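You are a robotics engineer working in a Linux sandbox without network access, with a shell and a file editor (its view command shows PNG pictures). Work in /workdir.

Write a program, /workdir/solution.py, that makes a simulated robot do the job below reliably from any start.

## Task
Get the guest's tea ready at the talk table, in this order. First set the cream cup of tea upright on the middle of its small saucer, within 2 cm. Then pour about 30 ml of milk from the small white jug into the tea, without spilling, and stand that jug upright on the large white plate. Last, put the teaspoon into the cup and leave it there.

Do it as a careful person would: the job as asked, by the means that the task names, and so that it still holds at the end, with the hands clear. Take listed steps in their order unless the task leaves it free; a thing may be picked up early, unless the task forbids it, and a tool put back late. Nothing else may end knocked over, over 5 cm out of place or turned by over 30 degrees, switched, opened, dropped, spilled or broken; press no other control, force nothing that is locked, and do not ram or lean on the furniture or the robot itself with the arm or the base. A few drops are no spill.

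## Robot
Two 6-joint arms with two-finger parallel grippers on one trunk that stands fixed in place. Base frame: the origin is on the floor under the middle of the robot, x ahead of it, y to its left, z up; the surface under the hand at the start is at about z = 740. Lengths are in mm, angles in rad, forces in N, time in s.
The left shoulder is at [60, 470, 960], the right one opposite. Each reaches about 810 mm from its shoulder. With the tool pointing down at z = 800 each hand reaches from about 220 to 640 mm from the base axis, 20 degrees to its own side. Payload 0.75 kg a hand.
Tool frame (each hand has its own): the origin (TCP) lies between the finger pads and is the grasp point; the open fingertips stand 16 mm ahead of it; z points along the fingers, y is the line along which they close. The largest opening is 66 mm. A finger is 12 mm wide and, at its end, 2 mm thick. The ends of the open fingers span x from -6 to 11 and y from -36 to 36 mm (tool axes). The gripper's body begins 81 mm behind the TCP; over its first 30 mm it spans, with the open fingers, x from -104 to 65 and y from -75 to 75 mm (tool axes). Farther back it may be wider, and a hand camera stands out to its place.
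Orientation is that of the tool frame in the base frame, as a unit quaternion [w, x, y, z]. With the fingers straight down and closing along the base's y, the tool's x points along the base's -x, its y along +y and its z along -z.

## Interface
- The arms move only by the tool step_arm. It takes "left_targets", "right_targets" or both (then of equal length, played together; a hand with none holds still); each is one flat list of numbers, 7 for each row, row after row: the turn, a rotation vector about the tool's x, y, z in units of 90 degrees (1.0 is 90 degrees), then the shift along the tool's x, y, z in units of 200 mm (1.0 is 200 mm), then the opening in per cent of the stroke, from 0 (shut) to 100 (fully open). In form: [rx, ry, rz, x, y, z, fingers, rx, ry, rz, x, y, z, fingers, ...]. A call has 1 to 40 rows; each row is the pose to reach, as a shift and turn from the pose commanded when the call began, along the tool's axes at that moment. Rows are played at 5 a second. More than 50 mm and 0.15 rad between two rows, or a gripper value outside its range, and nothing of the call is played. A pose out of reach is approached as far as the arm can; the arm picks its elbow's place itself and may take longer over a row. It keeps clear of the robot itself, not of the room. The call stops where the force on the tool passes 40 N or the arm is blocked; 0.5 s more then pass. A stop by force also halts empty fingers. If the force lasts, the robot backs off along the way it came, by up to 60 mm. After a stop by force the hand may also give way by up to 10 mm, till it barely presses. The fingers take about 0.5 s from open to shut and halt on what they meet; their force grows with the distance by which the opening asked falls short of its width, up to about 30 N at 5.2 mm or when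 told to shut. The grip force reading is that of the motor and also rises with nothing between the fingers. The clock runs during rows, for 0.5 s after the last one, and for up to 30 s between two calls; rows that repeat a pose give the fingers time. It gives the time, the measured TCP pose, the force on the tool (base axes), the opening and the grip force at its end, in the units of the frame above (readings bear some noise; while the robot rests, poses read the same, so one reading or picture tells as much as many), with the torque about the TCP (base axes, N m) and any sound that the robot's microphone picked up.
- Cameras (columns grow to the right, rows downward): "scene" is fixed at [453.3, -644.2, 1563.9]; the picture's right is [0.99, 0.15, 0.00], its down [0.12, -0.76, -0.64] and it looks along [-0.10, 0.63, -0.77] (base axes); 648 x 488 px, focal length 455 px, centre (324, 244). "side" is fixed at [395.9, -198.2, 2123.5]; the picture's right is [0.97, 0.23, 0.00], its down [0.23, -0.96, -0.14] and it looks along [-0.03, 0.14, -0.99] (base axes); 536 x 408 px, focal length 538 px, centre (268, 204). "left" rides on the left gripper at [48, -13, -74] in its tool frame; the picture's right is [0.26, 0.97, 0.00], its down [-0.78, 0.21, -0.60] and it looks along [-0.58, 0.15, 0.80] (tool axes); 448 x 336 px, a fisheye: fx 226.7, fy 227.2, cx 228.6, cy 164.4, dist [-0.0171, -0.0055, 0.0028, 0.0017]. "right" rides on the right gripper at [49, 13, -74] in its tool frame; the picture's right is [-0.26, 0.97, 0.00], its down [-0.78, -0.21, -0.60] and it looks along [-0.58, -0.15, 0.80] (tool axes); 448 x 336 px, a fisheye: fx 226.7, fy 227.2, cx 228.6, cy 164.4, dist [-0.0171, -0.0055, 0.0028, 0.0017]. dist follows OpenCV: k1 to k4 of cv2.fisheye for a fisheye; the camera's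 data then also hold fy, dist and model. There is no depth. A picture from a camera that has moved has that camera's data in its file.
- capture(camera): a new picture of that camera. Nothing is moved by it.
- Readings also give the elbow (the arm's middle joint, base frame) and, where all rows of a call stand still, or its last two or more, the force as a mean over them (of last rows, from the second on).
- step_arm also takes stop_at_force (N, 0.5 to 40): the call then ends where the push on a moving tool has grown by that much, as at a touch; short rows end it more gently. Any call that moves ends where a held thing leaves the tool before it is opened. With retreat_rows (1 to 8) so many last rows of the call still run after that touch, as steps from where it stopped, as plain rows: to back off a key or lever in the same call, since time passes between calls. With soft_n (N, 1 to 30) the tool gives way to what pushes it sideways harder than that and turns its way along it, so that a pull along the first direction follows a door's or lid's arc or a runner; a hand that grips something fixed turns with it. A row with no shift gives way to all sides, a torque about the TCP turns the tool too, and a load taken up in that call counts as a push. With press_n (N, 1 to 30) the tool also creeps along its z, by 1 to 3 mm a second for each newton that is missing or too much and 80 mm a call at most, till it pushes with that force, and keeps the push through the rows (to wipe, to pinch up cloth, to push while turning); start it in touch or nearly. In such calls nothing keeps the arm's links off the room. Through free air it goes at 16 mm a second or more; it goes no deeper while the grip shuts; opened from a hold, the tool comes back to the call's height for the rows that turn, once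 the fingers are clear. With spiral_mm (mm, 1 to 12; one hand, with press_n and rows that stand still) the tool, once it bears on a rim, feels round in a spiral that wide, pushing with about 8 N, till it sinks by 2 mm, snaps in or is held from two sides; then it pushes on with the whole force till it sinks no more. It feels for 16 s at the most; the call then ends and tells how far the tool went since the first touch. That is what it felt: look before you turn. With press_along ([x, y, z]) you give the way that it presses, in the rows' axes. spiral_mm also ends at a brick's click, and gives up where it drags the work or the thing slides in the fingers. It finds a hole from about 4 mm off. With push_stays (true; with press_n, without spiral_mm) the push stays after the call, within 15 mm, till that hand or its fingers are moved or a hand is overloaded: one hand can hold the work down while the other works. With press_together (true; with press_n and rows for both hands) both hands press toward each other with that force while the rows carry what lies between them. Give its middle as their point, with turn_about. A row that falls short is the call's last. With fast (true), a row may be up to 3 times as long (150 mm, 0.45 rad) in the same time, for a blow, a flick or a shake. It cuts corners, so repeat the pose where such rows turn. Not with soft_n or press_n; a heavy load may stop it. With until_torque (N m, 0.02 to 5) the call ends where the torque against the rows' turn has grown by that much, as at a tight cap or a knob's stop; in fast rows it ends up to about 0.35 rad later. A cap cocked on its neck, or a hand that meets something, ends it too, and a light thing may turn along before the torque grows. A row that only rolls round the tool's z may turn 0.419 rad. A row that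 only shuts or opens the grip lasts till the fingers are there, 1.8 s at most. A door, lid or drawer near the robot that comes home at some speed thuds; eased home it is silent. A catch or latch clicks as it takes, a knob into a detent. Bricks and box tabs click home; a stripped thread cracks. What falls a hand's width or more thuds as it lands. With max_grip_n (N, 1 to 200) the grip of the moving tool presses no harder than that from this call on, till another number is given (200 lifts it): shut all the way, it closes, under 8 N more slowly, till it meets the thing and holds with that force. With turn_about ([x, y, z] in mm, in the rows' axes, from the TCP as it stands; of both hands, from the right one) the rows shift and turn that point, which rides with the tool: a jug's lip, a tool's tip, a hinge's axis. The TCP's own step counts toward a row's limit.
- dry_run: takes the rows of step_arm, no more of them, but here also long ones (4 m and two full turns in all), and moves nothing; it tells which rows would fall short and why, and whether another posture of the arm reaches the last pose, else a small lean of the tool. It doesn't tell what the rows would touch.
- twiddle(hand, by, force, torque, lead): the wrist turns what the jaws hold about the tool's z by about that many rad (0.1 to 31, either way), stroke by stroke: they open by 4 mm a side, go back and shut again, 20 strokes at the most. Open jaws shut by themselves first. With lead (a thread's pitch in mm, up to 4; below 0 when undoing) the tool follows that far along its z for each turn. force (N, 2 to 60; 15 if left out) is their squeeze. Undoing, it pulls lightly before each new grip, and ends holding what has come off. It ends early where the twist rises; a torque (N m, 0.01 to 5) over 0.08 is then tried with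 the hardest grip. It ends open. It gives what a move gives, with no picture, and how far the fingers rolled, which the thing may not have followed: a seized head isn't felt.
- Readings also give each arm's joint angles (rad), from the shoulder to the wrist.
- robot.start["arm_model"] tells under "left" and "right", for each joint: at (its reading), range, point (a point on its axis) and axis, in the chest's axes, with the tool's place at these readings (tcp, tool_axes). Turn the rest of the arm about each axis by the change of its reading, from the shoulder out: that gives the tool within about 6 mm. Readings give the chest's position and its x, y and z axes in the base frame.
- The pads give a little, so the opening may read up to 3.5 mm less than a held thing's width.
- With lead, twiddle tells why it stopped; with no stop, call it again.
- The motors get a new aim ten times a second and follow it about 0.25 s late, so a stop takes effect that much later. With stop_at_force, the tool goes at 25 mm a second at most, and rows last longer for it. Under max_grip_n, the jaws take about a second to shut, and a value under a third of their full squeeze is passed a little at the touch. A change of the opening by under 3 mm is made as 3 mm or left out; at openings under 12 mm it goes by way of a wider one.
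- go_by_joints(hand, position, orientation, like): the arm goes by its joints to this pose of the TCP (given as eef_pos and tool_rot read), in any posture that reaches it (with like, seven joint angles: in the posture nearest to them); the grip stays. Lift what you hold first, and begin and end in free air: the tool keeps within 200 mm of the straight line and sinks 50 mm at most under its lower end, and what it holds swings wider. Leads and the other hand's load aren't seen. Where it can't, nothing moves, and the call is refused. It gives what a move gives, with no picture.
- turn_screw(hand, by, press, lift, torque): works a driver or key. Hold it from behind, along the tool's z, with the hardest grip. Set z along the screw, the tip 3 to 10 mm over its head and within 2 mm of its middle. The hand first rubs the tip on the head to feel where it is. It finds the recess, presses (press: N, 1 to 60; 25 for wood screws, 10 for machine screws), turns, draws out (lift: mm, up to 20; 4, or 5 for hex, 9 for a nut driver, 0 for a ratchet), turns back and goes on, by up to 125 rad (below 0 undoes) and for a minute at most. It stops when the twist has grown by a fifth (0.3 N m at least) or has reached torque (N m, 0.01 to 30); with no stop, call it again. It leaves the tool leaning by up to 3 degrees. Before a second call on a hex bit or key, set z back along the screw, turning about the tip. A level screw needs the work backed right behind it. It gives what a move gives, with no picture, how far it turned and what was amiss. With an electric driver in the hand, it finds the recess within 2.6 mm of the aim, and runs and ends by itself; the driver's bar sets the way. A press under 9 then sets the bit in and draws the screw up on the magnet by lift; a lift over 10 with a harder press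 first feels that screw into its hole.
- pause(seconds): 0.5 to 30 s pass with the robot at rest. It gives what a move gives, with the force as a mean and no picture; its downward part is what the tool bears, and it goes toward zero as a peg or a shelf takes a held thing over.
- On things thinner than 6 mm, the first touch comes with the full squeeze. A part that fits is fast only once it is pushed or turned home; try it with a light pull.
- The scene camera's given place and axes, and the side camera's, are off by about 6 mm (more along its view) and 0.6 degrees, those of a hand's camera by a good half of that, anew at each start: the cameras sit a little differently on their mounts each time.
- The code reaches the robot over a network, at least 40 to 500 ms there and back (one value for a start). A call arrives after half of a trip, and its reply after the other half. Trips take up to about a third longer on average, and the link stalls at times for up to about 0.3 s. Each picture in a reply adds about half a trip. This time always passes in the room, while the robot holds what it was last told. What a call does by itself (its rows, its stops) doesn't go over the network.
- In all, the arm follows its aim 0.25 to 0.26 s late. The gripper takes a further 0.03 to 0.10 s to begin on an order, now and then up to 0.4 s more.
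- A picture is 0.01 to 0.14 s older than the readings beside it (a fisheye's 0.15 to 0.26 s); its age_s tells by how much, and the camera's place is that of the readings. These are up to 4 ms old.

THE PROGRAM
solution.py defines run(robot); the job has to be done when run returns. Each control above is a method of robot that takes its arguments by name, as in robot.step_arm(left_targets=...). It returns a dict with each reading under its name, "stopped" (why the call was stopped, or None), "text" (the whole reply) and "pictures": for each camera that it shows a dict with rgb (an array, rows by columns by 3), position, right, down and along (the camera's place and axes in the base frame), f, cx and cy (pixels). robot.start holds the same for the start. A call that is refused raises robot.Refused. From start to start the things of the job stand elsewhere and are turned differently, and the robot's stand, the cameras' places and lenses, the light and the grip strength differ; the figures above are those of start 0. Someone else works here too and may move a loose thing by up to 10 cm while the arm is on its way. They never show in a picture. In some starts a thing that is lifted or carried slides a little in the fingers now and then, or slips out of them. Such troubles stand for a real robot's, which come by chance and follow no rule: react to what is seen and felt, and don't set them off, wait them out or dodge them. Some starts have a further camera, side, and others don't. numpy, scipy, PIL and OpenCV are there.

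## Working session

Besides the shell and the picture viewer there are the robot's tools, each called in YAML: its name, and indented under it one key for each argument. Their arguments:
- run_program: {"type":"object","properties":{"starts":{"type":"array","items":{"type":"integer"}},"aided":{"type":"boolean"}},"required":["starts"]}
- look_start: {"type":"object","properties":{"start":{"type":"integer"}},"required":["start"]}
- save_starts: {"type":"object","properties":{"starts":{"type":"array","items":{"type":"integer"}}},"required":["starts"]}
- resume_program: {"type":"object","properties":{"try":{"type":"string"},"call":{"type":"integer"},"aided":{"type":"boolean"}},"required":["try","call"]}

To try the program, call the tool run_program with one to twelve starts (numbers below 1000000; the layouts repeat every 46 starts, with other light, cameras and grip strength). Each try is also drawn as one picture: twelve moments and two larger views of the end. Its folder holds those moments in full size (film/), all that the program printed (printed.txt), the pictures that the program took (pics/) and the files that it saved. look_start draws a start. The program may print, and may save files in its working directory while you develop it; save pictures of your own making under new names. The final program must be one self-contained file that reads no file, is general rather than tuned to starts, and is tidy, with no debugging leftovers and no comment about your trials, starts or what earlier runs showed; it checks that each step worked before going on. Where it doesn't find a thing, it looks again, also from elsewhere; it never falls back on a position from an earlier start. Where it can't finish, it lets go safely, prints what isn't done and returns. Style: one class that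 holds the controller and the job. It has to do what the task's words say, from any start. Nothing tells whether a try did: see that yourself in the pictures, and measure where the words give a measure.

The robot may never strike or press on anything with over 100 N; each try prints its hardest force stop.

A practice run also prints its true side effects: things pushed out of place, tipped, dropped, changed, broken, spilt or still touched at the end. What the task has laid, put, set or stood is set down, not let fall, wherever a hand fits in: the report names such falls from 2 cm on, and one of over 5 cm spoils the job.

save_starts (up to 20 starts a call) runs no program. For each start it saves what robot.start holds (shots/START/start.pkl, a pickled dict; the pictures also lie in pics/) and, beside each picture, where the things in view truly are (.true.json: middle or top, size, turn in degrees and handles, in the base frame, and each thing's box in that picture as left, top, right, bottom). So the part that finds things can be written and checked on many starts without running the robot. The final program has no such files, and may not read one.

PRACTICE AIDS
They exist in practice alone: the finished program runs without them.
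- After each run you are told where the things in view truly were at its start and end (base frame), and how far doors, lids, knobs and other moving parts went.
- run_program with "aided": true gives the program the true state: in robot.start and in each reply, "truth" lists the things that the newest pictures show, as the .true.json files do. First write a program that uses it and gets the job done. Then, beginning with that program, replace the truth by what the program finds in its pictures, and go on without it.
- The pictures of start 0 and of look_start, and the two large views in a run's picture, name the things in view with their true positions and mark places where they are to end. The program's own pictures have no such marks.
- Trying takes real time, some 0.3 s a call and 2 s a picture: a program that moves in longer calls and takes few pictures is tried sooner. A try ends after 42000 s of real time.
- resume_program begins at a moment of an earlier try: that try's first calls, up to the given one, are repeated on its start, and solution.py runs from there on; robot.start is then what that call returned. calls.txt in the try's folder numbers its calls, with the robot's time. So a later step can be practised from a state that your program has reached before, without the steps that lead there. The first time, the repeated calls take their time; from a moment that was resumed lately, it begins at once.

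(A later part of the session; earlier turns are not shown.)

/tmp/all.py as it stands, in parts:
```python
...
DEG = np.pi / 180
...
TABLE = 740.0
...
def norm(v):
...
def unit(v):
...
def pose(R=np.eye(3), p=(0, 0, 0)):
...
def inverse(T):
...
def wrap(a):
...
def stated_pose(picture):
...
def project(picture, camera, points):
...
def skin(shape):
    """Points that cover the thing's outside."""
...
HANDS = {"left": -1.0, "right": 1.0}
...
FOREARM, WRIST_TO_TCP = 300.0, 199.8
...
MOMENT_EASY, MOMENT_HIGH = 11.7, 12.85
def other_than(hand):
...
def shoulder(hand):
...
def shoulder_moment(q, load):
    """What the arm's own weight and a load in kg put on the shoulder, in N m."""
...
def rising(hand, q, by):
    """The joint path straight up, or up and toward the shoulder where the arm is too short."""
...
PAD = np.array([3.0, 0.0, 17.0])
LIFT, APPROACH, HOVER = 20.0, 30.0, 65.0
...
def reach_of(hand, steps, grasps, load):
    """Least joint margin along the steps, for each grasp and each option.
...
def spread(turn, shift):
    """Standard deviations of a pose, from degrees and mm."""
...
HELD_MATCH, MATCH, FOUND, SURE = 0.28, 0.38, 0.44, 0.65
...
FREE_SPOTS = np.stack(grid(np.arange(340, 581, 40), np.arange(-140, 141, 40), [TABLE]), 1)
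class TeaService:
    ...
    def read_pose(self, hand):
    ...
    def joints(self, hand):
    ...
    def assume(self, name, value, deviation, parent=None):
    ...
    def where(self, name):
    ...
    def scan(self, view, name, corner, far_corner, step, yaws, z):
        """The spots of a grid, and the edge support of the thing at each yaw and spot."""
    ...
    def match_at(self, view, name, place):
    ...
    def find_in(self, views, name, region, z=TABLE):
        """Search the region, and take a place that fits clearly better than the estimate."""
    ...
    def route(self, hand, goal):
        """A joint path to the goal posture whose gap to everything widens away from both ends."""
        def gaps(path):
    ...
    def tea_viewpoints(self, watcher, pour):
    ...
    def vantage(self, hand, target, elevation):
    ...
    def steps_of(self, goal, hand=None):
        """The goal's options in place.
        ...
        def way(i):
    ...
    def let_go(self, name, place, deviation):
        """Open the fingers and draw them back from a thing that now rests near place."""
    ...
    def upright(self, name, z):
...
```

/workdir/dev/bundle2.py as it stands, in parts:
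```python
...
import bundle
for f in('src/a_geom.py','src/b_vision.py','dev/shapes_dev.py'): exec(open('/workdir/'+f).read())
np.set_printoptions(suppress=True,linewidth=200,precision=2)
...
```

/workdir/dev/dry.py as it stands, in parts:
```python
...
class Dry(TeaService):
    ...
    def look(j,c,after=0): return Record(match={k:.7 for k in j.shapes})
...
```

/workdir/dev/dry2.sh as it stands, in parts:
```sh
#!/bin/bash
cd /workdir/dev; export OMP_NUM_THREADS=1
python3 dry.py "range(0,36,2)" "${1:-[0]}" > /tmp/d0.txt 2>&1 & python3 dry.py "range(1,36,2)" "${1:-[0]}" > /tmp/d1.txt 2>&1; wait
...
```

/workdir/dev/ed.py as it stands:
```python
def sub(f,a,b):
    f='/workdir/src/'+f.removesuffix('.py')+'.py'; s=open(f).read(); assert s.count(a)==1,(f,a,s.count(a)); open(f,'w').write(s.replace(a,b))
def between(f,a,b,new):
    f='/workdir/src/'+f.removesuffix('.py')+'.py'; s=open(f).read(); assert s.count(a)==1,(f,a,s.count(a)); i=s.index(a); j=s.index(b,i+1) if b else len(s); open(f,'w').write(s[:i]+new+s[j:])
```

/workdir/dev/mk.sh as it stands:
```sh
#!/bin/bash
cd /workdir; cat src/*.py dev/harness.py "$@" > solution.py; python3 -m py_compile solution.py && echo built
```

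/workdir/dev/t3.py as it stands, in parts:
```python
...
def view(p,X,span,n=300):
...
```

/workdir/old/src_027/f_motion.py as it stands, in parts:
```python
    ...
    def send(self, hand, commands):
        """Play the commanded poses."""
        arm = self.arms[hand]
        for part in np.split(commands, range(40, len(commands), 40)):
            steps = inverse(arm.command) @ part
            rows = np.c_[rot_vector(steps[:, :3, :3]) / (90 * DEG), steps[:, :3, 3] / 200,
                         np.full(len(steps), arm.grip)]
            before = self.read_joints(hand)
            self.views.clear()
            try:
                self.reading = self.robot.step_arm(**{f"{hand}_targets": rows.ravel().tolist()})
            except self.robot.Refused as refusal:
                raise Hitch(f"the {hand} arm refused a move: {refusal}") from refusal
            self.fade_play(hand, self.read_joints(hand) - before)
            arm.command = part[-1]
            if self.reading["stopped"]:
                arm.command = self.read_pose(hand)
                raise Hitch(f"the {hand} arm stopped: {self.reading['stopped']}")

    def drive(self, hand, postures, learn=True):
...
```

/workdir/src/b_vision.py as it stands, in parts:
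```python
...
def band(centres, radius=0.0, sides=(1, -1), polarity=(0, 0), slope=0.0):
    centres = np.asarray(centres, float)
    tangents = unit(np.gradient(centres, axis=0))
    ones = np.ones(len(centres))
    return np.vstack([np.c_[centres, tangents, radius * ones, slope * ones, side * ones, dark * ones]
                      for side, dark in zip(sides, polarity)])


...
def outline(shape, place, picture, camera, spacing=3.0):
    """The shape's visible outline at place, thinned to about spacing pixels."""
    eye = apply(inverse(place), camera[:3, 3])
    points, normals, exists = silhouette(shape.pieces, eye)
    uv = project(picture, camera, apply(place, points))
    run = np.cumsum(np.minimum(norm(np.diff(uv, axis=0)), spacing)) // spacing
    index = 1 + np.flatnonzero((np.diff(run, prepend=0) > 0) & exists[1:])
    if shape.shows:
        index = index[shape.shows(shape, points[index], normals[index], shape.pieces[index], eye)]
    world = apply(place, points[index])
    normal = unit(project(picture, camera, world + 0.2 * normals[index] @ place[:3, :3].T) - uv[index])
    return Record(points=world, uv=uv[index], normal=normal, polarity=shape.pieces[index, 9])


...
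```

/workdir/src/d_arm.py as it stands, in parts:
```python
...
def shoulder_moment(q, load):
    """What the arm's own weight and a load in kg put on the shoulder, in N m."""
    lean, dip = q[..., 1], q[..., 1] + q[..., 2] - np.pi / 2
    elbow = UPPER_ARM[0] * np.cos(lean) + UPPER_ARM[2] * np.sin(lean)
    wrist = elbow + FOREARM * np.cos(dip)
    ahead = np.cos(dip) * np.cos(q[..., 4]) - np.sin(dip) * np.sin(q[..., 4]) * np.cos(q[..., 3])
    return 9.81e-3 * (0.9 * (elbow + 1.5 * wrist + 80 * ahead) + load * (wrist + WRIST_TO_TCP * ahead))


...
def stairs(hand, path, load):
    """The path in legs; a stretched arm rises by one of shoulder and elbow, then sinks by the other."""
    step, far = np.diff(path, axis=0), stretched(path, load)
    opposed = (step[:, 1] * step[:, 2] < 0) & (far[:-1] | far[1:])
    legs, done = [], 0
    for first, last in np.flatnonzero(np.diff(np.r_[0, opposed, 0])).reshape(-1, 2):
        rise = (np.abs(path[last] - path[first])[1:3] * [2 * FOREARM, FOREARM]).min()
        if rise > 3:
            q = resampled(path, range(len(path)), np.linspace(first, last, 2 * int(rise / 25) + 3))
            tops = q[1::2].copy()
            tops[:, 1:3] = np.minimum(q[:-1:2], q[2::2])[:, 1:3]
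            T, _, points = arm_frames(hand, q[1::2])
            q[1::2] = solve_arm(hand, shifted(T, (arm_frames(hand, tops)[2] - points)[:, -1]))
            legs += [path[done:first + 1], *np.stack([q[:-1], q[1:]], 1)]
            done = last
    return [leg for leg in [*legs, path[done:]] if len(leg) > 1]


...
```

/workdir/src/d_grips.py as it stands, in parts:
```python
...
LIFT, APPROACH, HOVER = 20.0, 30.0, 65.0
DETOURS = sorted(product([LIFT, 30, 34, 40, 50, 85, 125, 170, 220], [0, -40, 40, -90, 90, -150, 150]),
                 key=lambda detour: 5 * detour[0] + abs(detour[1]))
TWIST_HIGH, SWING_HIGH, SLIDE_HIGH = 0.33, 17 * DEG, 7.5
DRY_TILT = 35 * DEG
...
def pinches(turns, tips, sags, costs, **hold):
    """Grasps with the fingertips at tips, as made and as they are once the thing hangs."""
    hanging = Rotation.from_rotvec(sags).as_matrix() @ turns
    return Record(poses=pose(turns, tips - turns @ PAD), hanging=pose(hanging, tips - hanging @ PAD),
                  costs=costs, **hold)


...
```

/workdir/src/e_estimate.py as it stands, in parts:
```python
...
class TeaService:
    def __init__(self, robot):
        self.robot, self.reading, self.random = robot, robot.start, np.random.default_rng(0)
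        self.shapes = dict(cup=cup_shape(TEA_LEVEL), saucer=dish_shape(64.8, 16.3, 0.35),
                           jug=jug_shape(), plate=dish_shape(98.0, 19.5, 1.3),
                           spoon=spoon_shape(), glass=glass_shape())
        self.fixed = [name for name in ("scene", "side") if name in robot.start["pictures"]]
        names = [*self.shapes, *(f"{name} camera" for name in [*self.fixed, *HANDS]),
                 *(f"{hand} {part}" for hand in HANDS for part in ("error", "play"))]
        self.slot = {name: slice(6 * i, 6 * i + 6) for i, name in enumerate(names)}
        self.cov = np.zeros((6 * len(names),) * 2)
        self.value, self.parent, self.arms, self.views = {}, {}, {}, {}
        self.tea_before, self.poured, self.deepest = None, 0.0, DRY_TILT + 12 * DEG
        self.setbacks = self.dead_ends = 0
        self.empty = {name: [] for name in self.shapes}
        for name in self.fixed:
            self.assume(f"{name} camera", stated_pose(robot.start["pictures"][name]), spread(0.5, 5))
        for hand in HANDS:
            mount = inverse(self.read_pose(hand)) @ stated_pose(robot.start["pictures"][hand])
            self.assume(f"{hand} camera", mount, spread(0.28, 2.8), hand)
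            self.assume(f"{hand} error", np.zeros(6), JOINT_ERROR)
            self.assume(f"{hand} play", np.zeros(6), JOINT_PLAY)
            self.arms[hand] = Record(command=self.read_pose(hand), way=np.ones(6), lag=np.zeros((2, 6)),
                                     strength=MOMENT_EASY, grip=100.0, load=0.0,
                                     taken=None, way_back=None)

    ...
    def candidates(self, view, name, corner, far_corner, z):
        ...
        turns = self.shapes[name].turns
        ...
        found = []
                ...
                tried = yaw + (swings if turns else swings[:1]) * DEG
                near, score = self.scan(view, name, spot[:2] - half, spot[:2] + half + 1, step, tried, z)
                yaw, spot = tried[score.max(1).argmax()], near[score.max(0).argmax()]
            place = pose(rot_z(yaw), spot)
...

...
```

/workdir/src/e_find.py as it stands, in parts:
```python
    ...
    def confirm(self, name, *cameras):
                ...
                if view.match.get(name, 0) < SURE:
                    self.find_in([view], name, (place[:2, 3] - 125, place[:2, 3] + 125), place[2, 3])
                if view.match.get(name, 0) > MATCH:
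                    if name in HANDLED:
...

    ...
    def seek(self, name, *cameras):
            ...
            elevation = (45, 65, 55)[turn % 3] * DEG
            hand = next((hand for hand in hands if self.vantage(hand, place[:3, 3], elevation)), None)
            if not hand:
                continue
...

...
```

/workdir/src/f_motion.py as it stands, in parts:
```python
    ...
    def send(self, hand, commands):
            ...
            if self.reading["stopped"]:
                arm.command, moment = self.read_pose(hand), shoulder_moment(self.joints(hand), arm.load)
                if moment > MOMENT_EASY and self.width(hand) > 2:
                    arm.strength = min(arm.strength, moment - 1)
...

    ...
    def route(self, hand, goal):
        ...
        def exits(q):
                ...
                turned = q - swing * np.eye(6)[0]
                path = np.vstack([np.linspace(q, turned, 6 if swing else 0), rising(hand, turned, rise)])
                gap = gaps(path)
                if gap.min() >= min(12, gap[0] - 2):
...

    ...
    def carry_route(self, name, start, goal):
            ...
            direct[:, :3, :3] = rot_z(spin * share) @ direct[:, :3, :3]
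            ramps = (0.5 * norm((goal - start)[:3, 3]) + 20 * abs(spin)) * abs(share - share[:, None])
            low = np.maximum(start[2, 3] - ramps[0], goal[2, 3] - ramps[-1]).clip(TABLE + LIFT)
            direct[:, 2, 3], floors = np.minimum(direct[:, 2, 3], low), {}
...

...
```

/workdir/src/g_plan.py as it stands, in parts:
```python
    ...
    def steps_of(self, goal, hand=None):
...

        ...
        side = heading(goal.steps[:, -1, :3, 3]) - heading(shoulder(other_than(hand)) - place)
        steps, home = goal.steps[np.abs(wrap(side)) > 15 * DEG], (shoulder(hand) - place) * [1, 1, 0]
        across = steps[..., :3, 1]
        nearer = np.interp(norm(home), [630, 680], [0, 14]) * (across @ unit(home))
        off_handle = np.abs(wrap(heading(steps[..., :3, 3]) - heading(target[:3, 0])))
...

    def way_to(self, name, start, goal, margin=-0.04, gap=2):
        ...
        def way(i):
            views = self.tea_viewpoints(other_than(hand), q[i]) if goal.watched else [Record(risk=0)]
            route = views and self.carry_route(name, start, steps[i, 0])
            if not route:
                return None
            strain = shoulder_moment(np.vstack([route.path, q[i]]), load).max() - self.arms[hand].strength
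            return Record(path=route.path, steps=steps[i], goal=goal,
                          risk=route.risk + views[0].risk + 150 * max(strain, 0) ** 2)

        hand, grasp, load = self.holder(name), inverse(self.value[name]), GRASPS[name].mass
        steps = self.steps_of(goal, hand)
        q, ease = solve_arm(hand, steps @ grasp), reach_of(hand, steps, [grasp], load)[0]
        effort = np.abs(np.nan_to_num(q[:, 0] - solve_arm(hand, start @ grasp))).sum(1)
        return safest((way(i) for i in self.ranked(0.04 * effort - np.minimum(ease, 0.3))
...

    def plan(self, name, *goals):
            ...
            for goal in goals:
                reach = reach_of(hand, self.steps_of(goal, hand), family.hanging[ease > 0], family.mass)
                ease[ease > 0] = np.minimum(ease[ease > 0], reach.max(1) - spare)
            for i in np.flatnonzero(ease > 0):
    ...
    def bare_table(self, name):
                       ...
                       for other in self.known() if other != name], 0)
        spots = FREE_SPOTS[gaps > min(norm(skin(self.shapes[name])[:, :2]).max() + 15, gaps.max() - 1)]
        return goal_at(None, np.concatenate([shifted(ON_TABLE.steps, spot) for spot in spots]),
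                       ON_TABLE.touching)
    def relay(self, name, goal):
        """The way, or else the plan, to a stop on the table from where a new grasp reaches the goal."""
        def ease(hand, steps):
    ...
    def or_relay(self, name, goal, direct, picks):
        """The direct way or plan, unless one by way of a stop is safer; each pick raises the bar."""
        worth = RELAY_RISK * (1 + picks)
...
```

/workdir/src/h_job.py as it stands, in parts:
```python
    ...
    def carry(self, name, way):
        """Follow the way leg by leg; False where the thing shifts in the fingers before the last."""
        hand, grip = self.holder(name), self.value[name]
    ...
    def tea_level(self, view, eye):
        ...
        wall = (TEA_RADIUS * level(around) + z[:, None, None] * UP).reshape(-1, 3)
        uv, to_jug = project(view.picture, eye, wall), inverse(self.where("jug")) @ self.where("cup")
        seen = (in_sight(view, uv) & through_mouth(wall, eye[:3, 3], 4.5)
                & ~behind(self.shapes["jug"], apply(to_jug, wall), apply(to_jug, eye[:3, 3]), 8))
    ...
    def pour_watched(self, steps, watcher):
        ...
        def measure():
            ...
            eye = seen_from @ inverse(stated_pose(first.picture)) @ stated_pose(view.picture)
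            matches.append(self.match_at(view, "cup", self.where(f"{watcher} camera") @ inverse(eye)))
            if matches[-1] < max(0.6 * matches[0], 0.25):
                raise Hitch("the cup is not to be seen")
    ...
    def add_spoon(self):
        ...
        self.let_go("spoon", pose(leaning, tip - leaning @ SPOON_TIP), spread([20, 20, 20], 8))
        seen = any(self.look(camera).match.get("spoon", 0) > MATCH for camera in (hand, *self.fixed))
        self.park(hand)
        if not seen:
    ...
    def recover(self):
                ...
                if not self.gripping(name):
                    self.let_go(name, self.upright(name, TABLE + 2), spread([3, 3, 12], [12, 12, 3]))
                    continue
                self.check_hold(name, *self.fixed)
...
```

```bash
cd /workdir; cat > /tmp/e.py <<'EOF'
import sys; sys.path.insert(0,'/workdir/dev')
from ed import sub
sub('b_vision','''    ones = np.ones(len(centres))
    return np.vstack([np.c_[centres, tangents, radius * ones, slope * ones, side * ones, dark * ones]
                      for side, dark in zip(sides, polarity)])''','''    ones = np.ones(len(centres))
    tube = np.c_[centres, tangents, radius * ones, slope * ones]
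    return np.vstack([np.c_[tube, side * ones, dark * ones] for side, dark in zip(sides, polarity)])''')
sub('b_vision','''    normal = unit(project(picture, camera, world + 0.2 * normals[index] @ place[:3, :3].T) - uv[index])
''','''    beyond = world + 0.2 * normals[index] @ place[:3, :3].T
    normal = unit(project(picture, camera, beyond) - uv[index])
''')
sub('d_arm','''    return 9.81e-3 * (0.9 * (elbow + 1.5 * wrist + 80 * ahead) + load * (wrist + WRIST_TO_TCP * ahead))''',
'''    own = 0.9 * (elbow + 1.5 * wrist + 80 * ahead)
    return 9.81e-3 * (own + load * (wrist + WRIST_TO_TCP * ahead))''')
sub('d_arm','''"""The path in legs; a stretched arm rises by one of shoulder and elbow, then sinks by the other."""''',
'''"""The path in legs, so that a stretched arm turns its shoulder and its elbow by turns."""''')
sub('d_grips','''DETOURS = sorted(product([LIFT, 30, 34, 40, 50, 85, 125, 170, 220], [0, -40, 40, -90, 90, -150, 150]),
''','''DETOURS = sorted(product([LIFT, 30, 34, 40, 50, 85, 125, 170, 220],
                         [0, -40, 40, -90, 90, -150, 150]),
''')
sub('d_grips','''    return Record(poses=pose(turns, tips - turns @ PAD), hanging=pose(hanging, tips - hanging @ PAD),
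                  costs=costs, **hold)''','''    return Record(poses=pose(turns, tips - turns @ PAD),
                  hanging=pose(hanging, tips - hanging @ PAD), costs=costs, **hold)''')
sub('e_estimate','''        for name in self.fixed:
            self.assume(f"{name} camera", stated_pose(robot.start["pictures"][name]), spread(0.5, 5))
        for hand in HANDS:
            mount = inverse(self.read_pose(hand)) @ stated_pose(robot.start["pictures"][hand])
''','''        for name in self.fixed:
            self.assume(f"{name} camera", stated_pose(pictures[name]), spread(0.5, 5))
        for hand in HANDS:
            mount = inverse(self.read_pose(hand)) @ stated_pose(pictures[hand])
''')
sub('e_estimate','''        self.fixed = [name for name in ("scene", "side") if name in robot.start["pictures"]]
''','''        pictures = robot.start["pictures"]
        self.fixed = [name for name in ("scene", "side") if name in pictures]
''')
sub('e_estimate','''Record(command=self.read_pose(hand), way=np.ones(6), lag=np.zeros((2, 6)),
                                     strength=MOMENT_EASY, grip=100.0, load=0.0,
                                     taken=None, way_back=None)''','''Record(command=self.read_pose(hand), way=np.ones(6),
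                                     lag=np.zeros((2, 6)), strength=MOMENT_EASY, grip=100.0,
                                     load=0.0, taken=None, way_back=None)''')
sub('e_estimate','''                near, score = self.scan(view, name, spot[:2] - half, spot[:2] + half + 1, step, tried, z)
''','''                square = spot[:2] - half, spot[:2] + half + 1
                near, score = self.scan(view, name, *square, step, tried, z)
''')
sub('e_find','''                    self.find_in([view], name, (place[:2, 3] - 125, place[:2, 3] + 125), place[2, 3])
''','''                    around = place[:2, 3] - 125, place[:2, 3] + 125
                    self.find_in([view], name, around, place[2, 3])
''')
sub('e_find','''            hand = next((hand for hand in hands if self.vantage(hand, place[:3, 3], elevation)), None)
''','''            arrived = (hand for hand in hands if self.vantage(hand, place[:3, 3], elevation))
            hand = next(arrived, None)
''')
sub('f_motion','''                arm.command, moment = self.read_pose(hand), shoulder_moment(self.joints(hand), arm.load)
''','''                arm.command = self.read_pose(hand)
                moment = shoulder_moment(self.joints(hand), arm.load)
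''')
sub('f_motion','''                path = np.vstack([np.linspace(q, turned, 6 if swing else 0), rising(hand, turned, rise)])
''','''                sweep = np.linspace(q, turned, 6 if swing else 0)
                path = np.vstack([sweep, rising(hand, turned, rise)])
''')
sub('f_motion','''            ramps = (0.5 * norm((goal - start)[:3, 3]) + 20 * abs(spin)) * abs(share - share[:, None])
''','''            steepness = 0.5 * norm((goal - start)[:3, 3]) + 20 * abs(spin)
            ramps = steepness * abs(share - share[:, None])
''')
sub('g_plan','''        steps, home = goal.steps[np.abs(wrap(side)) > 15 * DEG], (shoulder(hand) - place) * [1, 1, 0]
        across = steps[..., :3, 1]
''','''        steps = goal.steps[np.abs(wrap(side)) > 15 * DEG]
        across, home = steps[..., :3, 1], (shoulder(hand) - place) * [1, 1, 0]
''')
sub('g_plan','''            views = self.tea_viewpoints(other_than(hand), q[i]) if goal.watched else [Record(risk=0)]
''','''            views = self.tea_viewpoints(watcher, q[i]) if goal.watched else [Record(risk=0)]
''')
sub('g_plan','''            strain = shoulder_moment(np.vstack([route.path, q[i]]), load).max() - self.arms[hand].strength
''','''            moment = shoulder_moment(np.vstack([route.path, q[i]]), load).max()
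            strain = max(moment - self.arms[hand].strength, 0)
''')
sub('g_plan','150 * max(strain, 0) ** 2','150 * strain ** 2')
sub('g_plan','''        steps = self.steps_of(goal, hand)
        q, ease''','''        steps, watcher = self.steps_of(goal, hand), other_than(hand)
        q, ease''')
sub('g_plan','''                reach = reach_of(hand, self.steps_of(goal, hand), family.hanging[ease > 0], family.mass)
''','''                steps = self.steps_of(goal, hand)
                reach = reach_of(hand, steps, family.hanging[ease > 0], family.mass)
''')
sub('g_plan','''        spots = FREE_SPOTS[gaps > min(norm(skin(self.shapes[name])[:, :2]).max() + 15, gaps.max() - 1)]
''','''        needed = norm(skin(self.shapes[name])[:, :2]).max() + 15
        spots = FREE_SPOTS[gaps > min(needed, gaps.max() - 1)]
''')
sub('g_plan','''"""The way, or else the plan, to a stop on the table from where a new grasp reaches the goal."""''',
'''"""The way or plan to a stop on the table from where a new grasp reaches the goal."""''')
sub('g_plan','''"""The direct way or plan, unless one by way of a stop is safer; each pick raises the bar."""''',
'''"""The direct way or plan, unless one by a stop is safer; each pick raises the bar."""''')
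sub('h_job','''"""Follow the way leg by leg; False where the thing shifts in the fingers before the last."""''',
'''"""Follow the way leg by leg; False where the thing shifts in the fingers on the way."""''')
sub('h_job','''        uv, to_jug = project(view.picture, eye, wall), inverse(self.where("jug")) @ self.where("cup")
''','''        uv = project(view.picture, eye, wall)
        to_jug = inverse(self.where("jug")) @ self.where("cup")
''')
sub('h_job','''            matches.append(self.match_at(view, "cup", self.where(f"{watcher} camera") @ inverse(eye)))
''','''            cup = self.where(f"{watcher} camera") @ inverse(eye)
            matches.append(self.match_at(view, "cup", cup))
''')
sub('h_job','''        seen = any(self.look(camera).match.get("spoon", 0) > MATCH for camera in (hand, *self.fixed))
''','''        views = map(self.look, (hand, *self.fixed))
        seen = any(view.match.get("spoon", 0) > MATCH for view in views)
''')
sub('h_job','''                    self.let_go(name, self.upright(name, TABLE + 2), spread([3, 3, 12], [12, 12, 3]))
''','''                    fallen = self.upright(name, TABLE + 2)
                    self.let_go(name, fallen, spread([3, 3, 12], [12, 12, 3]))
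''')
EOF
python3 /tmp/e.py && awk 'length>100 {print FILENAME":"FNR": "length": "$0}' src/*.py; dev/mk.sh; export OMP_NUM_THREADS=1; cat dev/dry2.sh; timeout 500 python3 dev/dry.py "[0]" "[0]" 2>&1 | tail -5
```

```text
built
#!/bin/bash
cd /workdir/dev; export OMP_NUM_THREADS=1
python3 dry.py "range(0,36,2)" "${1:-[0]}" > /tmp/d0.txt 2>&1 & python3 dry.py "range(1,36,2)" "${1:-[0]}" > /tmp/d1.txt 2>&1; wait
grep -A30 Traceback /tmp/d?.txt | tail -4 | cut -c1-150; cat /tmp/d0.txt /tmp/d1.txt | grep -E '^[0-9]' | sort -n | cut -c1-${2:-190}
0 0 cup:l60 jug:r70 watch250/25 m0.24 side45 spoon:r90 top36 q1.12 M11.7 n57 256s cpu18 
```

run_program:
  starts: [94,95,97,98,99,100]
  aided: true

```text
start 94: the program ran to its end; ended at 947 s after 398 calls; force stops 0; side effects: spoon was dropped, not set down; picture: runs/035_start94/film.png
truly, at the start (base frame, mm): tea cup middle [538.0, 163.0, 777.0], turned -90.0 degrees; saucer middle [442.0, 17.0, 751.0], turned -8.0 degrees; milk jug middle [573.0, -169.0, 790.0], turned 154.0 degrees; side plate middle [381.0, -258.0, 750.0], turned 0.0 degrees; teaspoon middle [286.0, -3.0, 747.0], turned -75.0 degrees; tall glass middle [696.0, -136.0, 815.0], turned -90.0 degrees
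truly, at the end (base frame, mm): tea cup middle [444.0, 5.0, 782.0], turned -89.0 degrees; saucer middle [442.0, 17.0, 751.0], turned -8.0 degrees; milk jug middle [386.0, -239.0, 796.0], turned 75.0 degrees; side plate middle [381.0, -258.0, 750.0], turned 0.0 degrees; teaspoon middle [328.0, -25.0, 748.0], turned -60.0 degrees; flyer middle [323.0, -563.0, 760.0], its own corners [[272.0, -457.0, 760.0], [269.0, -667.0, 760.0], [374.0, -669.0, 760.0], [377.0, -459.0, 760.0]], 100% lying open; flyer middle [335.0, -566.0, 760.0], its own corners [[280.0, -462.0, 760.0], [285.0, -672.0, 760.0], [390.0, -670.0, 760.0], [385.0, -460.0, 760.0]], 100% lying open; banded flyer bundle middle [317.0, -562.0, 750.0], turned -89.0 degrees; paint pot lid middle [511.0, -681.0, 969.0], turned -96.0 degrees; paint pot lid middle [463.0, -757.0, 969.0], turned -110.0 degrees; paint pot middle [511.0, -681.0, 937.0], turned -96.0 degrees; linen colour leaf middle [329.0, 543.0, 742.0], turned to -0.0 degrees (shut 0.0, open 360.0); oat milk colour leaf middle [322.0, 526.0, 741.0], turned to -0.0 degrees (shut 0.0, open 360.0); paint pot middle [463.0, -757.0, 937.0], turned -110.0 degrees; butter colour leaf middle [342.0, 558.0, 742.0], turned to -0.0 degrees (shut 0.0, open 360.0); ivory colour leaf middle [320.0, 507.0, 741.0], turned to -0.0 degrees (shut 0.0, open 360.0)
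truly, parts that move: linen colour leaf turns from 0 (shut) to 360 (open) degrees: -0 at the start, -0 to -0 on the way, -0 at the end; oat milk colour leaf turns from 0 (shut) to 360 (open) degrees: -0 at the start, -0 to -0 on the way, -0 at the end; butter colour leaf turns from 0 (shut) to 360 (open) degrees: -0 at the start, -0 to -0 on the way, -0 at the end; ivory colour leaf turns from 0 (shut) to 360 (open) degrees: -0 at the start, -0 to -0 on the way, -0 at the end; almond colour leaf turns from 0 (shut) to 360 (open) degrees: -0 at the start, -0 to -0 on the way, 0 at the end; shell colour leaf turns from 0 (shut) to 360 (open) degrees: -0 at the start, -0 to -0 on the way, -0 at the end; pearl colour leaf turns from 0 (shut) to 360 (open) degrees: 0 at the start, 0 to 0 on the way, 0 at the end; mixed whites fan deck cover turns from 0 (shut) to 360 (open) degrees: 0 at the start, 0 to 0 on the way, 0 at the end
HITCH 283 the spoon is not where it was seen
HITCH 312 the right arm stopped: stopped in row 10 (right hand): the held thing left the tool; the commanded pose is now the measured one
Not done, as the spoon was not found: put the spoon into the cup; leave all in its place.
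poured 30.6 real 2482s cpu 223s

start 95: the program ran to its end; ended at 979 s after 403 calls; force stops 0; side effects: spoon was dropped, not set down; picture: runs/035_start95/film.png
truly, at the start (base frame, mm): tea cup middle [408.0, 197.0, 777.0], turned -90.0 degrees; saucer middle [503.0, -10.0, 751.0], turned -94.0 degrees; milk jug middle [577.0, -299.0, 790.0], turned 17.0 degrees; side plate middle [338.0, -232.0, 750.0], turned -177.0 degrees; teaspoon middle [341.0, -2.0, 747.0], turned 7.0 degrees; dove colour leaf middle [486.0, 338.0, 742.0], turned to 0.0 degrees (shut 0.0, open 360.0); paper colour leaf middle [474.0, 351.0, 743.0], turned to 0.0 degrees (shut 0.0, open 360.0); mist colour leaf middle [500.0, 328.0, 742.0], turned to 0.0 degrees (shut 0.0, open 360.0); cool whites fan deck cover middle [467.0, 368.0, 743.0], turned to 0.0 degrees (shut 0.0, open 360.0); salt colour leaf middle [516.0, 323.0, 742.0], turned to 0.0 degrees (shut 0.0, open 360.0); cool whites fan deck middle [467.0, 368.0, 743.0], turned -165.0 degrees; mixed whites fan deck cover middle [357.0, 415.0, 747.0], turned to 0.0 degrees (shut 0.0, open 360.0); salt colour leaf middle [357.0, 415.0, 747.0], turned to 0.0 degrees (shut 0.0, open 360.0); snow colour leaf middle [357.0, 415.0, 746.0], turned to 0.0 degrees (shut 0.0, open 360.0); chalk colour leaf middle [357.0, 415.0, 744.0], turned to 0.0 degrees (shut 0.0, open 360.0); cloud colour leaf middle [533.0, 322.0, 741.0], turned to 0.0 degrees (shut 0.0, open 360.0)
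truly, at the end (base frame, mm): tea cup middle [510.0, -19.0, 782.0], turned -38.0 degrees; saucer middle [503.0, -10.0, 751.0], turned -94.0 degrees; milk jug middle [358.0, -237.0, 796.0], turned -16.0 degrees; side plate middle [338.0, -232.0, 750.0], turned -177.0 degrees; teaspoon middle [484.0, -25.0, 802.0], turned 64.0 degrees; flyer middle [323.0, -563.0, 760.0], its own corners [[272.0, -457.0, 760.0], [269.0, -667.0, 760.0], [374.0, -669.0, 760.0], [377.0, -459.0, 760.0]], 100% lying open; flyer middle [335.0, -566.0, 760.0], its own corners [[280.0, -462.0, 760.0], [285.0, -672.0, 760.0], [390.0, -670.0, 760.0], [385.0, -460.0, 760.0]], 100% lying open; banded flyer bundle middle [317.0, -562.0, 750.0], turned -89.0 degrees; paint pot lid middle [511.0, -681.0, 969.0], turned -96.0 degrees; paint pot lid middle [463.0, -757.0, 969.0], turned -110.0 degrees; linen colour leaf middle [329.0, 543.0, 742.0], turned to -0.0 degrees (shut 0.0, open 360.0); oat milk colour leaf middle [322.0, 526.0, 741.0], turned to -0.0 degrees (shut 0.0, open 360.0); butter colour leaf middle [342.0, 558.0, 742.0], turned to -0.0 degrees (shut 0.0, open 360.0); ivory colour leaf middle [320.0, 507.0, 741.0], turned to -0.0 degrees (shut 0.0, open 360.0); paint pot middle [511.0, -681.0, 937.0], turned -96.0 degrees; paint pot middle [463.0, -757.0, 937.0], turned -110.0 degrees
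truly, parts that move: dove colour leaf turns from 0 (shut) to 360 (open) degrees: 0 at the start, 0 to 0 on the way, 0 at the end; paper colour leaf turns from 0 (shut) to 360 (open) degrees: 0 at the start, 0 to 0 on the way, 0 at the end; mist colour leaf turns from 0 (shut) to 360 (open) degrees: 0 at the start, 0 to 0 on the way, 0 at the end; cool whites fan deck cover turns from 0 (shut) to 360 (open) degrees: 0 at the start, 0 to 0 on the way, 0 at the end; salt colour leaf turns from 0 (shut) to 360 (open) degrees: 0 at the start, 0 to 0 on the way, 0 at the end; mixed whites fan deck cover turns from 0 (shut) to 360 (open) degrees: 0 at the start, 0 to 0 on the way, 0 at the end; salt colour leaf turns from 0 (shut) to 360 (open) degrees: 0 at the start, 0 to 0 on the way, 0 at the end; snow colour leaf turns from 0 (shut) to 360 (open) degrees: 0 at the start, 0 to 0 on the way, -0 at the end
HITCH 220 the spoon is not where it was seen
HITCH 239 the left arm stopped: stopped in row 10 (left hand): the held thing left the tool; the commanded pose is now the measured one
HITCH 263 the left arm stopped: stopped in row 3 (left hand): the held thing left the tool; the commanded pose is now the measured one
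HITCH 316 the left arm stopped: stopped in row 20 (left hand): the held thing left the tool; the commanded pose is now the measured one
Not done, as the spoon was not found: put the spoon into the cup; leave all in its place.
poured 41.1 real 2099s cpu 203s

start 97: the program ran to its end; ended at 990 s after 453 calls; force stops 0; side effects: none; picture: runs/035_start97/film.png
truly, at the start (base frame, mm): tea cup middle [382.0, 139.0, 777.0], turned -90.0 degrees; saucer middle [549.0, -27.0, 751.0], turned 80.0 degrees; milk jug middle [622.0, -188.0, 790.0], turned 109.0 degrees; side plate middle [404.0, -262.0, 750.0], turned -160.0 degrees; teaspoon middle [349.0, -40.0, 747.0], turned -121.0 degrees; mixed whites fan deck cover middle [407.0, 415.0, 747.0], turned to 0.0 degrees (shut 0.0, open 360.0); salt colour leaf middle [407.0, 415.0, 747.0], turned to 0.0 degrees (shut 0.0, open 360.0); snow colour leaf middle [407.0, 415.0, 746.0], turned to 0.0 degrees (shut 0.0, open 360.0); chalk colour leaf middle [407.0, 415.0, 744.0], turned to 0.0 degrees (shut 0.0, open 360.0); almond colour leaf middle [407.0, 415.0, 743.0], turned to 0.0 degrees (shut 0.0, open 360.0); oat milk colour leaf middle [407.0, 415.0, 742.0], turned to 0.0 degrees (shut 0.0, open 360.0); mixed whites fan deck middle [407.0, 415.0, 745.0], turned -180.0 degrees; dove colour leaf middle [536.0, 338.0, 742.0], turned to 0.0 degrees (shut 0.0, open 360.0); paper colour leaf middle [524.0, 351.0, 743.0], turned to 0.0 degrees (shut 0.0, open 360.0); mist colour leaf middle [550.0, 328.0, 742.0], turned to 0.0 degrees (shut 0.0, open 360.0); cool whites fan deck cover middle [517.0, 368.0, 743.0], turned to 0.0 degrees (shut 0.0, open 360.0)
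truly, at the end (base frame, mm): tea cup middle [555.0, -16.0, 782.0], turned 60.0 degrees; saucer middle [549.0, -27.0, 751.0], turned 80.0 degrees; milk jug middle [419.0, -249.0, 796.0], turned 31.0 degrees; side plate middle [404.0, -262.0, 750.0], turned -160.0 degrees; teaspoon middle [578.0, -20.0, 808.0], turned -165.0 degrees; flyer middle [373.0, -563.0, 760.0], its own corners [[322.0, -457.0, 760.0], [319.0, -667.0, 760.0], [424.0, -669.0, 760.0], [427.0, -459.0, 760.0]], 100% lying open; flyer middle [385.0, -566.0, 760.0], its own corners [[330.0, -462.0, 760.0], [335.0, -672.0, 760.0], [440.0, -670.0, 760.0], [435.0, -460.0, 760.0]], 100% lying open; banded flyer bundle middle [367.0, -562.0, 750.0], turned -89.0 degrees; oat milk colour leaf middle [372.0, 526.0, 741.0], turned to -0.0 degrees (shut 0.0, open 360.0); linen colour leaf middle [379.0, 543.0, 742.0], turned to -0.0 degrees (shut 0.0, open 360.0); ivory colour leaf middle [370.0, 507.0, 741.0], turned to -0.0 degrees (shut 0.0, open 360.0); butter colour leaf middle [392.0, 558.0, 742.0], turned to -0.0 degrees (shut 0.0, open 360.0); almond colour leaf middle [411.0, 569.0, 742.0], turned to -0.0 degrees (shut 0.0, open 360.0); paint pot lid middle [513.0, -757.0, 969.0], turned -110.0 degrees; paint pot lid middle [561.0, -681.0, 969.0], turned -96.0 degrees; shell colour leaf middle [433.0, 573.0, 742.0], turned to -0.0 degrees (shut 0.0, open 360.0)
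truly, parts that move: mixed whites fan deck cover turns from 0 (shut) to 360 (open) degrees: 0 at the start, 0 to 0 on the way, 0 at the end; salt colour leaf turns from 0 (shut) to 360 (open) degrees: 0 at the start, 0 to 0 on the way, 0 at the end; snow colour leaf turns from 0 (shut) to 360 (open) degrees: 0 at the start, 0 to 0 on the way, 0 at the end; chalk colour leaf turns from 0 (shut) to 360 (open) degrees: 0 at the start, 0 to 0 on the way, 0 at the end; almond colour leaf turns from 0 (shut) to 360 (open) degrees: 0 at the start, 0 to 0 on the way, -0 at the end; oat milk colour leaf turns from 0 (shut) to 360 (open) degrees: 0 at the start, 0 to 0 on the way, -0 at the end; dove colour leaf turns from 0 (shut) to 360 (open) degrees: 0 at the start, 0 to 0 on the way, 0 at the end; paper colour leaf turns from 0 (shut) to 360 (open) degrees: 0 at the start, 0 to 0 on the way, 0 at the end
poured 31.0 real 2367s cpu 174s

start 98: the program ran to its end; ended at 739 s after 319 calls; force stops 0; side effects: none; picture: runs/035_start98/film.png
truly, at the start (base frame, mm): tea cup middle [316.0, 108.0, 777.0], turned -90.0 degrees; saucer middle [517.0, -113.0, 751.0], turned -172.0 degrees; milk jug middle [592.0, -344.0, 790.0], turned 137.0 degrees; side plate middle [351.0, -342.0, 750.0], turned 125.0 degrees; teaspoon middle [342.0, -133.0, 747.0], turned -169.0 degrees; mist colour leaf middle [500.0, 278.0, 742.0], turned to 0.0 degrees (shut 0.0, open 360.0); dove colour leaf middle [486.0, 288.0, 742.0], turned to 0.0 degrees (shut 0.0, open 360.0); salt colour leaf middle [516.0, 273.0, 742.0], turned to 0.0 degrees (shut 0.0, open 360.0); paper colour leaf middle [474.0, 301.0, 743.0], turned to 0.0 degrees (shut 0.0, open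 360.0); cloud colour leaf middle [534.0, 272.0, 741.0], turned to 0.0 degrees (shut 0.0, open 360.0); cool whites fan deck cover middle [467.0, 318.0, 743.0], turned to 0.0 degrees (shut 0.0, open 360.0); cool whites fan deck middle [467.0, 318.0, 743.0], turned -165.0 degrees; frost colour leaf middle [550.0, 276.0, 741.0], turned to -0.0 degrees (shut 0.0, open 360.0); salt colour leaf middle [357.0, 364.0, 747.0], turned to 0.0 degrees (shut 0.0, open 360.0); mixed whites fan deck cover middle [357.0, 365.0, 747.0], turned to 0.0 degrees (shut 0.0, open 360.0); snow colour leaf middle [357.0, 364.0, 746.0], turned to 0.0 degrees (shut 0.0, open 360.0)
truly, at the end (base frame, mm): tea cup middle [516.0, -121.0, 782.0], turned -105.0 degrees; saucer middle [517.0, -113.0, 751.0], turned -172.0 degrees; milk jug middle [363.0, -328.0, 796.0], turned 45.0 degrees; side plate middle [351.0, -342.0, 750.0], turned 125.0 degrees; teaspoon middle [545.0, -109.0, 804.0], turned 180.0 degrees; flyer middle [323.0, -613.0, 760.0], its own corners [[272.0, -507.0, 760.0], [269.0, -717.0, 760.0], [374.0, -719.0, 760.0], [377.0, -509.0, 760.0]], 100% lying open; flyer middle [335.0, -616.0, 760.0], its own corners [[280.0, -512.0, 760.0], [285.0, -722.0, 760.0], [390.0, -720.0, 760.0], [385.0, -510.0, 760.0]], 100% lying open; banded flyer bundle middle [317.0, -612.0, 750.0], turned -90.0 degrees; linen colour leaf middle [329.0, 493.0, 742.0], turned to -0.0 degrees (shut 0.0, open 360.0); butter colour leaf middle [342.0, 508.0, 742.0], turned to -0.0 degrees (shut 0.0, open 360.0); oat milk colour leaf middle [322.0, 476.0, 741.0], turned to -0.0 degrees (shut 0.0, open 360.0); almond colour leaf middle [361.0, 519.0, 742.0], turned to -0.0 degrees (shut 0.0, open 360.0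); ivory colour leaf middle [320.0, 457.0, 741.0], turned to -0.0 degrees (shut 0.0, open 360.0); shell colour leaf middle [383.0, 523.0, 742.0], turned to -0.0 degrees (shut 0.0, open 360.0); paint pot lid middle [511.0, -731.0, 969.0], turned -96.0 degrees; pearl colour leaf middle [406.0, 518.0, 743.0], turned to 0.0 degrees (shut 0.0, open 360.0)
truly, parts that move: mist colour leaf turns from 0 (shut) to 360 (open) degrees: 0 at the start, 0 to 0 on the way, 0 at the end; dove colour leaf turns from 0 (shut) to 360 (open) degrees: 0 at the start, 0 to 0 on the way, 0 at the end; salt colour leaf turns from 0 (shut) to 360 (open) degrees: 0 at the start, 0 to 0 on the way, 0 at the end; paper colour leaf turns from 0 (shut) to 360 (open) degrees: 0 at the start, 0 to 0 on the way, 0 at the end; cloud colour leaf turns from 0 (shut) to 360 (open) degrees: 0 at the start, 0 to 0 on the way, 0 at the end; cool whites fan deck cover turns from 0 (shut) to 360 (open) degrees: 0 at the start, 0 to 0 on the way, 0 at the end; frost colour leaf turns from 0 (shut) to 360 (open) degrees: -0 at the start, -0 to -0 on the way, -0 at the end; salt colour leaf turns from 0 (shut) to 360 (open) degrees: 0 at the start, 0 to 0 on the way, 0 at the end
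poured 29.0 real 2545s cpu 92s

start 99: the program ran to its end; ended at 1240 s after 542 calls; force stops 0; side effects: none; picture: runs/035_start99/film.png
truly, at the start (base frame, mm): tea cup middle [491.0, 135.0, 777.0], turned -90.0 degrees; saucer middle [611.0, -60.0, 751.0], turned 114.0 degrees; milk jug middle [602.0, -242.0, 790.0], turned 172.0 degrees; side plate middle [387.0, -261.0, 750.0], turned 103.0 degrees; teaspoon middle [336.0, -24.0, 747.0], turned -86.0 degrees; mixed whites fan deck cover middle [407.0, 415.0, 747.0], turned to 0.0 degrees (shut 0.0, open 360.0); salt colour leaf middle [407.0, 415.0, 747.0], turned to 0.0 degrees (shut 0.0, open 360.0); snow colour leaf middle [407.0, 415.0, 746.0], turned to 0.0 degrees (shut 0.0, open 360.0); chalk colour leaf middle [407.0, 415.0, 744.0], turned to 0.0 degrees (shut 0.0, open 360.0); almond colour leaf middle [407.0, 415.0, 743.0], turned to 0.0 degrees (shut 0.0, open 360.0); oat milk colour leaf middle [407.0, 415.0, 742.0], turned to 0.0 degrees (shut 0.0, open 360.0); mixed whites fan deck middle [407.0, 415.0, 745.0], turned -180.0 degrees; dove colour leaf middle [536.0, 338.0, 742.0], turned to 0.0 degrees (shut 0.0, open 360.0); paper colour leaf middle [524.0, 351.0, 743.0], turned to 0.0 degrees (shut 0.0, open 360.0); mist colour leaf middle [550.0, 328.0, 742.0], turned to 0.0 degrees (shut 0.0, open 360.0); cool whites fan deck cover middle [517.0, 368.0, 743.0], turned to 0.0 degrees (shut 0.0, open 360.0)
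truly, at the end (base frame, mm): tea cup middle [624.0, -59.0, 782.0], turned 0.0 degrees; saucer middle [611.0, -60.0, 751.0], turned 114.0 degrees; milk jug middle [374.0, -252.0, 796.0], turned 151.0 degrees; side plate middle [387.0, -261.0, 750.0], turned 103.0 degrees; teaspoon middle [626.0, -35.0, 806.0], turned -120.0 degrees; flyer middle [373.0, -563.0, 760.0], its own corners [[322.0, -457.0, 760.0], [319.0, -667.0, 760.0], [424.0, -669.0, 760.0], [427.0, -459.0, 760.0]], 100% lying open; flyer middle [385.0, -566.0, 760.0], its own corners [[330.0, -462.0, 760.0], [335.0, -672.0, 760.0], [440.0, -670.0, 760.0], [435.0, -460.0, 760.0]], 100% lying open; banded flyer bundle middle [367.0, -562.0, 750.0], turned -89.0 degrees; oat milk colour leaf middle [372.0, 526.0, 741.0], turned to -0.0 degrees (shut 0.0, open 360.0); linen colour leaf middle [379.0, 543.0, 742.0], turned to -0.0 degrees (shut 0.0, open 360.0); ivory colour leaf middle [370.0, 507.0, 741.0], turned to -0.0 degrees (shut 0.0, open 360.0); butter colour leaf middle [392.0, 558.0, 742.0], turned to -0.0 degrees (shut 0.0, open 360.0); paint pot lid middle [513.0, -757.0, 969.0], turned -110.0 degrees; almond colour leaf middle [411.0, 569.0, 742.0], turned to -0.0 degrees (shut 0.0, open 360.0); paint pot lid middle [561.0, -681.0, 969.0], turned -96.0 degrees; paint pot middle [513.0, -757.0, 937.0], turned -110.0 degrees
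truly, parts that move: mixed whites fan deck cover turns from 0 (shut) to 360 (open) degrees: 0 at the start, 0 to 0 on the way, 0 at the end; salt colour leaf turns from 0 (shut) to 360 (open) degrees: 0 at the start, 0 to 0 on the way, 0 at the end; snow colour leaf turns from 0 (shut) to 360 (open) degrees: 0 at the start, 0 to 0 on the way, 0 at the end; chalk colour leaf turns from 0 (shut) to 360 (open) degrees: 0 at the start, 0 to 0 on the way, 0 at the end; almond colour leaf turns from 0 (shut) to 360 (open) degrees: 0 at the start, 0 to 0 on the way, -0 at the end; oat milk colour leaf turns from 0 (shut) to 360 (open) degrees: 0 at the start, 0 to 0 on the way, -0 at the end; dove colour leaf turns from 0 (shut) to 360 (open) degrees: 0 at the start, 0 to 0 on the way, 0 at the end; paper colour leaf turns from 0 (shut) to 360 (open) degrees: 0 at the start, 0 to 0 on the way, 0 at the end
HITCH 311 the jug slid in the fingers
poured 27.4 real 2977s cpu 542s

start 100: the program ran to its end; ended at 823 s after 450 calls; force stops 0; side effects: none; picture: runs/035_start100/film.png
truly, at the start (base frame, mm): tea cup middle [581.0, 96.0, 777.0], turned -90.0 degrees; saucer middle [517.0, -46.0, 751.0], turned -180.0 degrees; milk jug middle [637.0, -344.0, 790.0], turned 137.0 degrees; side plate middle [390.0, -316.0, 750.0], turned 81.0 degrees; teaspoon middle [368.0, -31.0, 747.0], turned -33.0 degrees; shell colour leaf middle [433.0, 523.0, 742.0], turned to -0.0 degrees (shut 0.0, open 360.0); almond colour leaf middle [411.0, 519.0, 742.0], turned to -0.0 degrees (shut 0.0, open 360.0); pearl colour leaf middle [456.0, 518.0, 743.0], turned to 0.0 degrees (shut 0.0, open 360.0); butter colour leaf middle [392.0, 508.0, 742.0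], turned to -0.0 degrees (shut 0.0, open 360.0); chalk colour leaf middle [477.0, 504.0, 743.0], turned to 0.0 degrees (shut 0.0, open 360.0); linen colour leaf middle [379.0, 493.0, 742.0], turned to -0.0 degrees (shut 0.0, open 360.0); wool colour leaf middle [490.0, 483.0, 743.0], turned to 0.0 degrees (shut 0.0, open 360.0); oat milk colour leaf middle [372.0, 476.0, 741.0], turned to -0.0 degrees (shut 0.0, open 360.0); cream colour leaf middle [494.0, 459.0, 744.0], turned to 0.0 degrees (shut 0.0, open 360.0); ivory colour leaf middle [370.0, 457.0, 741.0], turned to -0.0 degrees (shut 0.0, open 360.0); warm whites fan deck cover middle [489.0, 436.0, 744.0], turned to 0.0 degrees (shut 0.0, open 360.0)
truly, at the end (base frame, mm): tea cup middle [508.0, -41.0, 782.0], turned 164.0 degrees; saucer middle [517.0, -46.0, 751.0], turned -180.0 degrees; milk jug middle [386.0, -330.0, 796.0], turned -104.0 degrees; side plate middle [390.0, -316.0, 750.0], turned 81.0 degrees; teaspoon middle [529.0, -18.0, 806.0], turned -106.0 degrees; flyer middle [373.0, -613.0, 760.0], its own corners [[322.0, -507.0, 760.0], [319.0, -717.0, 760.0], [424.0, -719.0, 760.0], [427.0, -509.0, 760.0]], 100% lying open; flyer middle [385.0, -616.0, 760.0], its own corners [[330.0, -512.0, 760.0], [335.0, -722.0, 760.0], [440.0, -720.0, 760.0], [435.0, -510.0, 760.0]], 100% lying open; banded flyer bundle middle [367.0, -612.0, 750.0], turned -89.0 degrees; linen colour leaf middle [379.0, 493.0, 742.0], turned to -0.0 degrees (shut 0.0, open 360.0); oat milk colour leaf middle [372.0, 476.0, 741.0], turned to -0.0 degrees (shut 0.0, open 360.0); butter colour leaf middle [392.0, 508.0, 742.0], turned to -0.0 degrees (shut 0.0, open 360.0); ivory colour leaf middle [370.0, 457.0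, 741.0], turned to -0.0 degrees (shut 0.0, open 360.0); almond colour leaf middle [411.0, 519.0, 742.0], turned to -0.0 degrees (shut 0.0, open 360.0); shell colour leaf middle [433.0, 523.0, 742.0], turned to -0.0 degrees (shut 0.0, open 360.0); pearl colour leaf middle [456.0, 518.0, 743.0], turned to 0.0 degrees (shut 0.0, open 360.0); paint pot lid middle [561.0, -731.0, 969.0], turned -96.0 degrees
truly, parts that move: shell colour leaf turns from 0 (shut) to 360 (open) degrees: -0 at the start, -0 to -0 on the way, -0 at the end; almond colour leaf turns from 0 (shut) to 360 (open) degrees: -0 at the start, -0 to -0 on the way, -0 at the end; pearl colour leaf turns from 0 (shut) to 360 (open) degrees: 0 at the start, 0 to 0 on the way, 0 at the end; butter colour leaf turns from 0 (shut) to 360 (open) degrees: -0 at the start, -0 to -0 on the way, -0 at the end; chalk colour leaf turns from 0 (shut) to 360 (open) degrees: 0 at the start, 0 to 0 on the way, 0 at the end; linen colour leaf turns from 0 (shut) to 360 (open) degrees: -0 at the start, -0 to -0 on the way, -0 at the end; wool colour leaf turns from 0 (shut) to 360 (open) degrees: 0 at the start, 0 to 0 on the way, 0 at the end; oat milk colour leaf turns from 0 (shut) to 360 (open) degrees: -0 at the start, -0 to -0 on the way, -0 at the end
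poured 29.8 real 2121s cpu 146s
```

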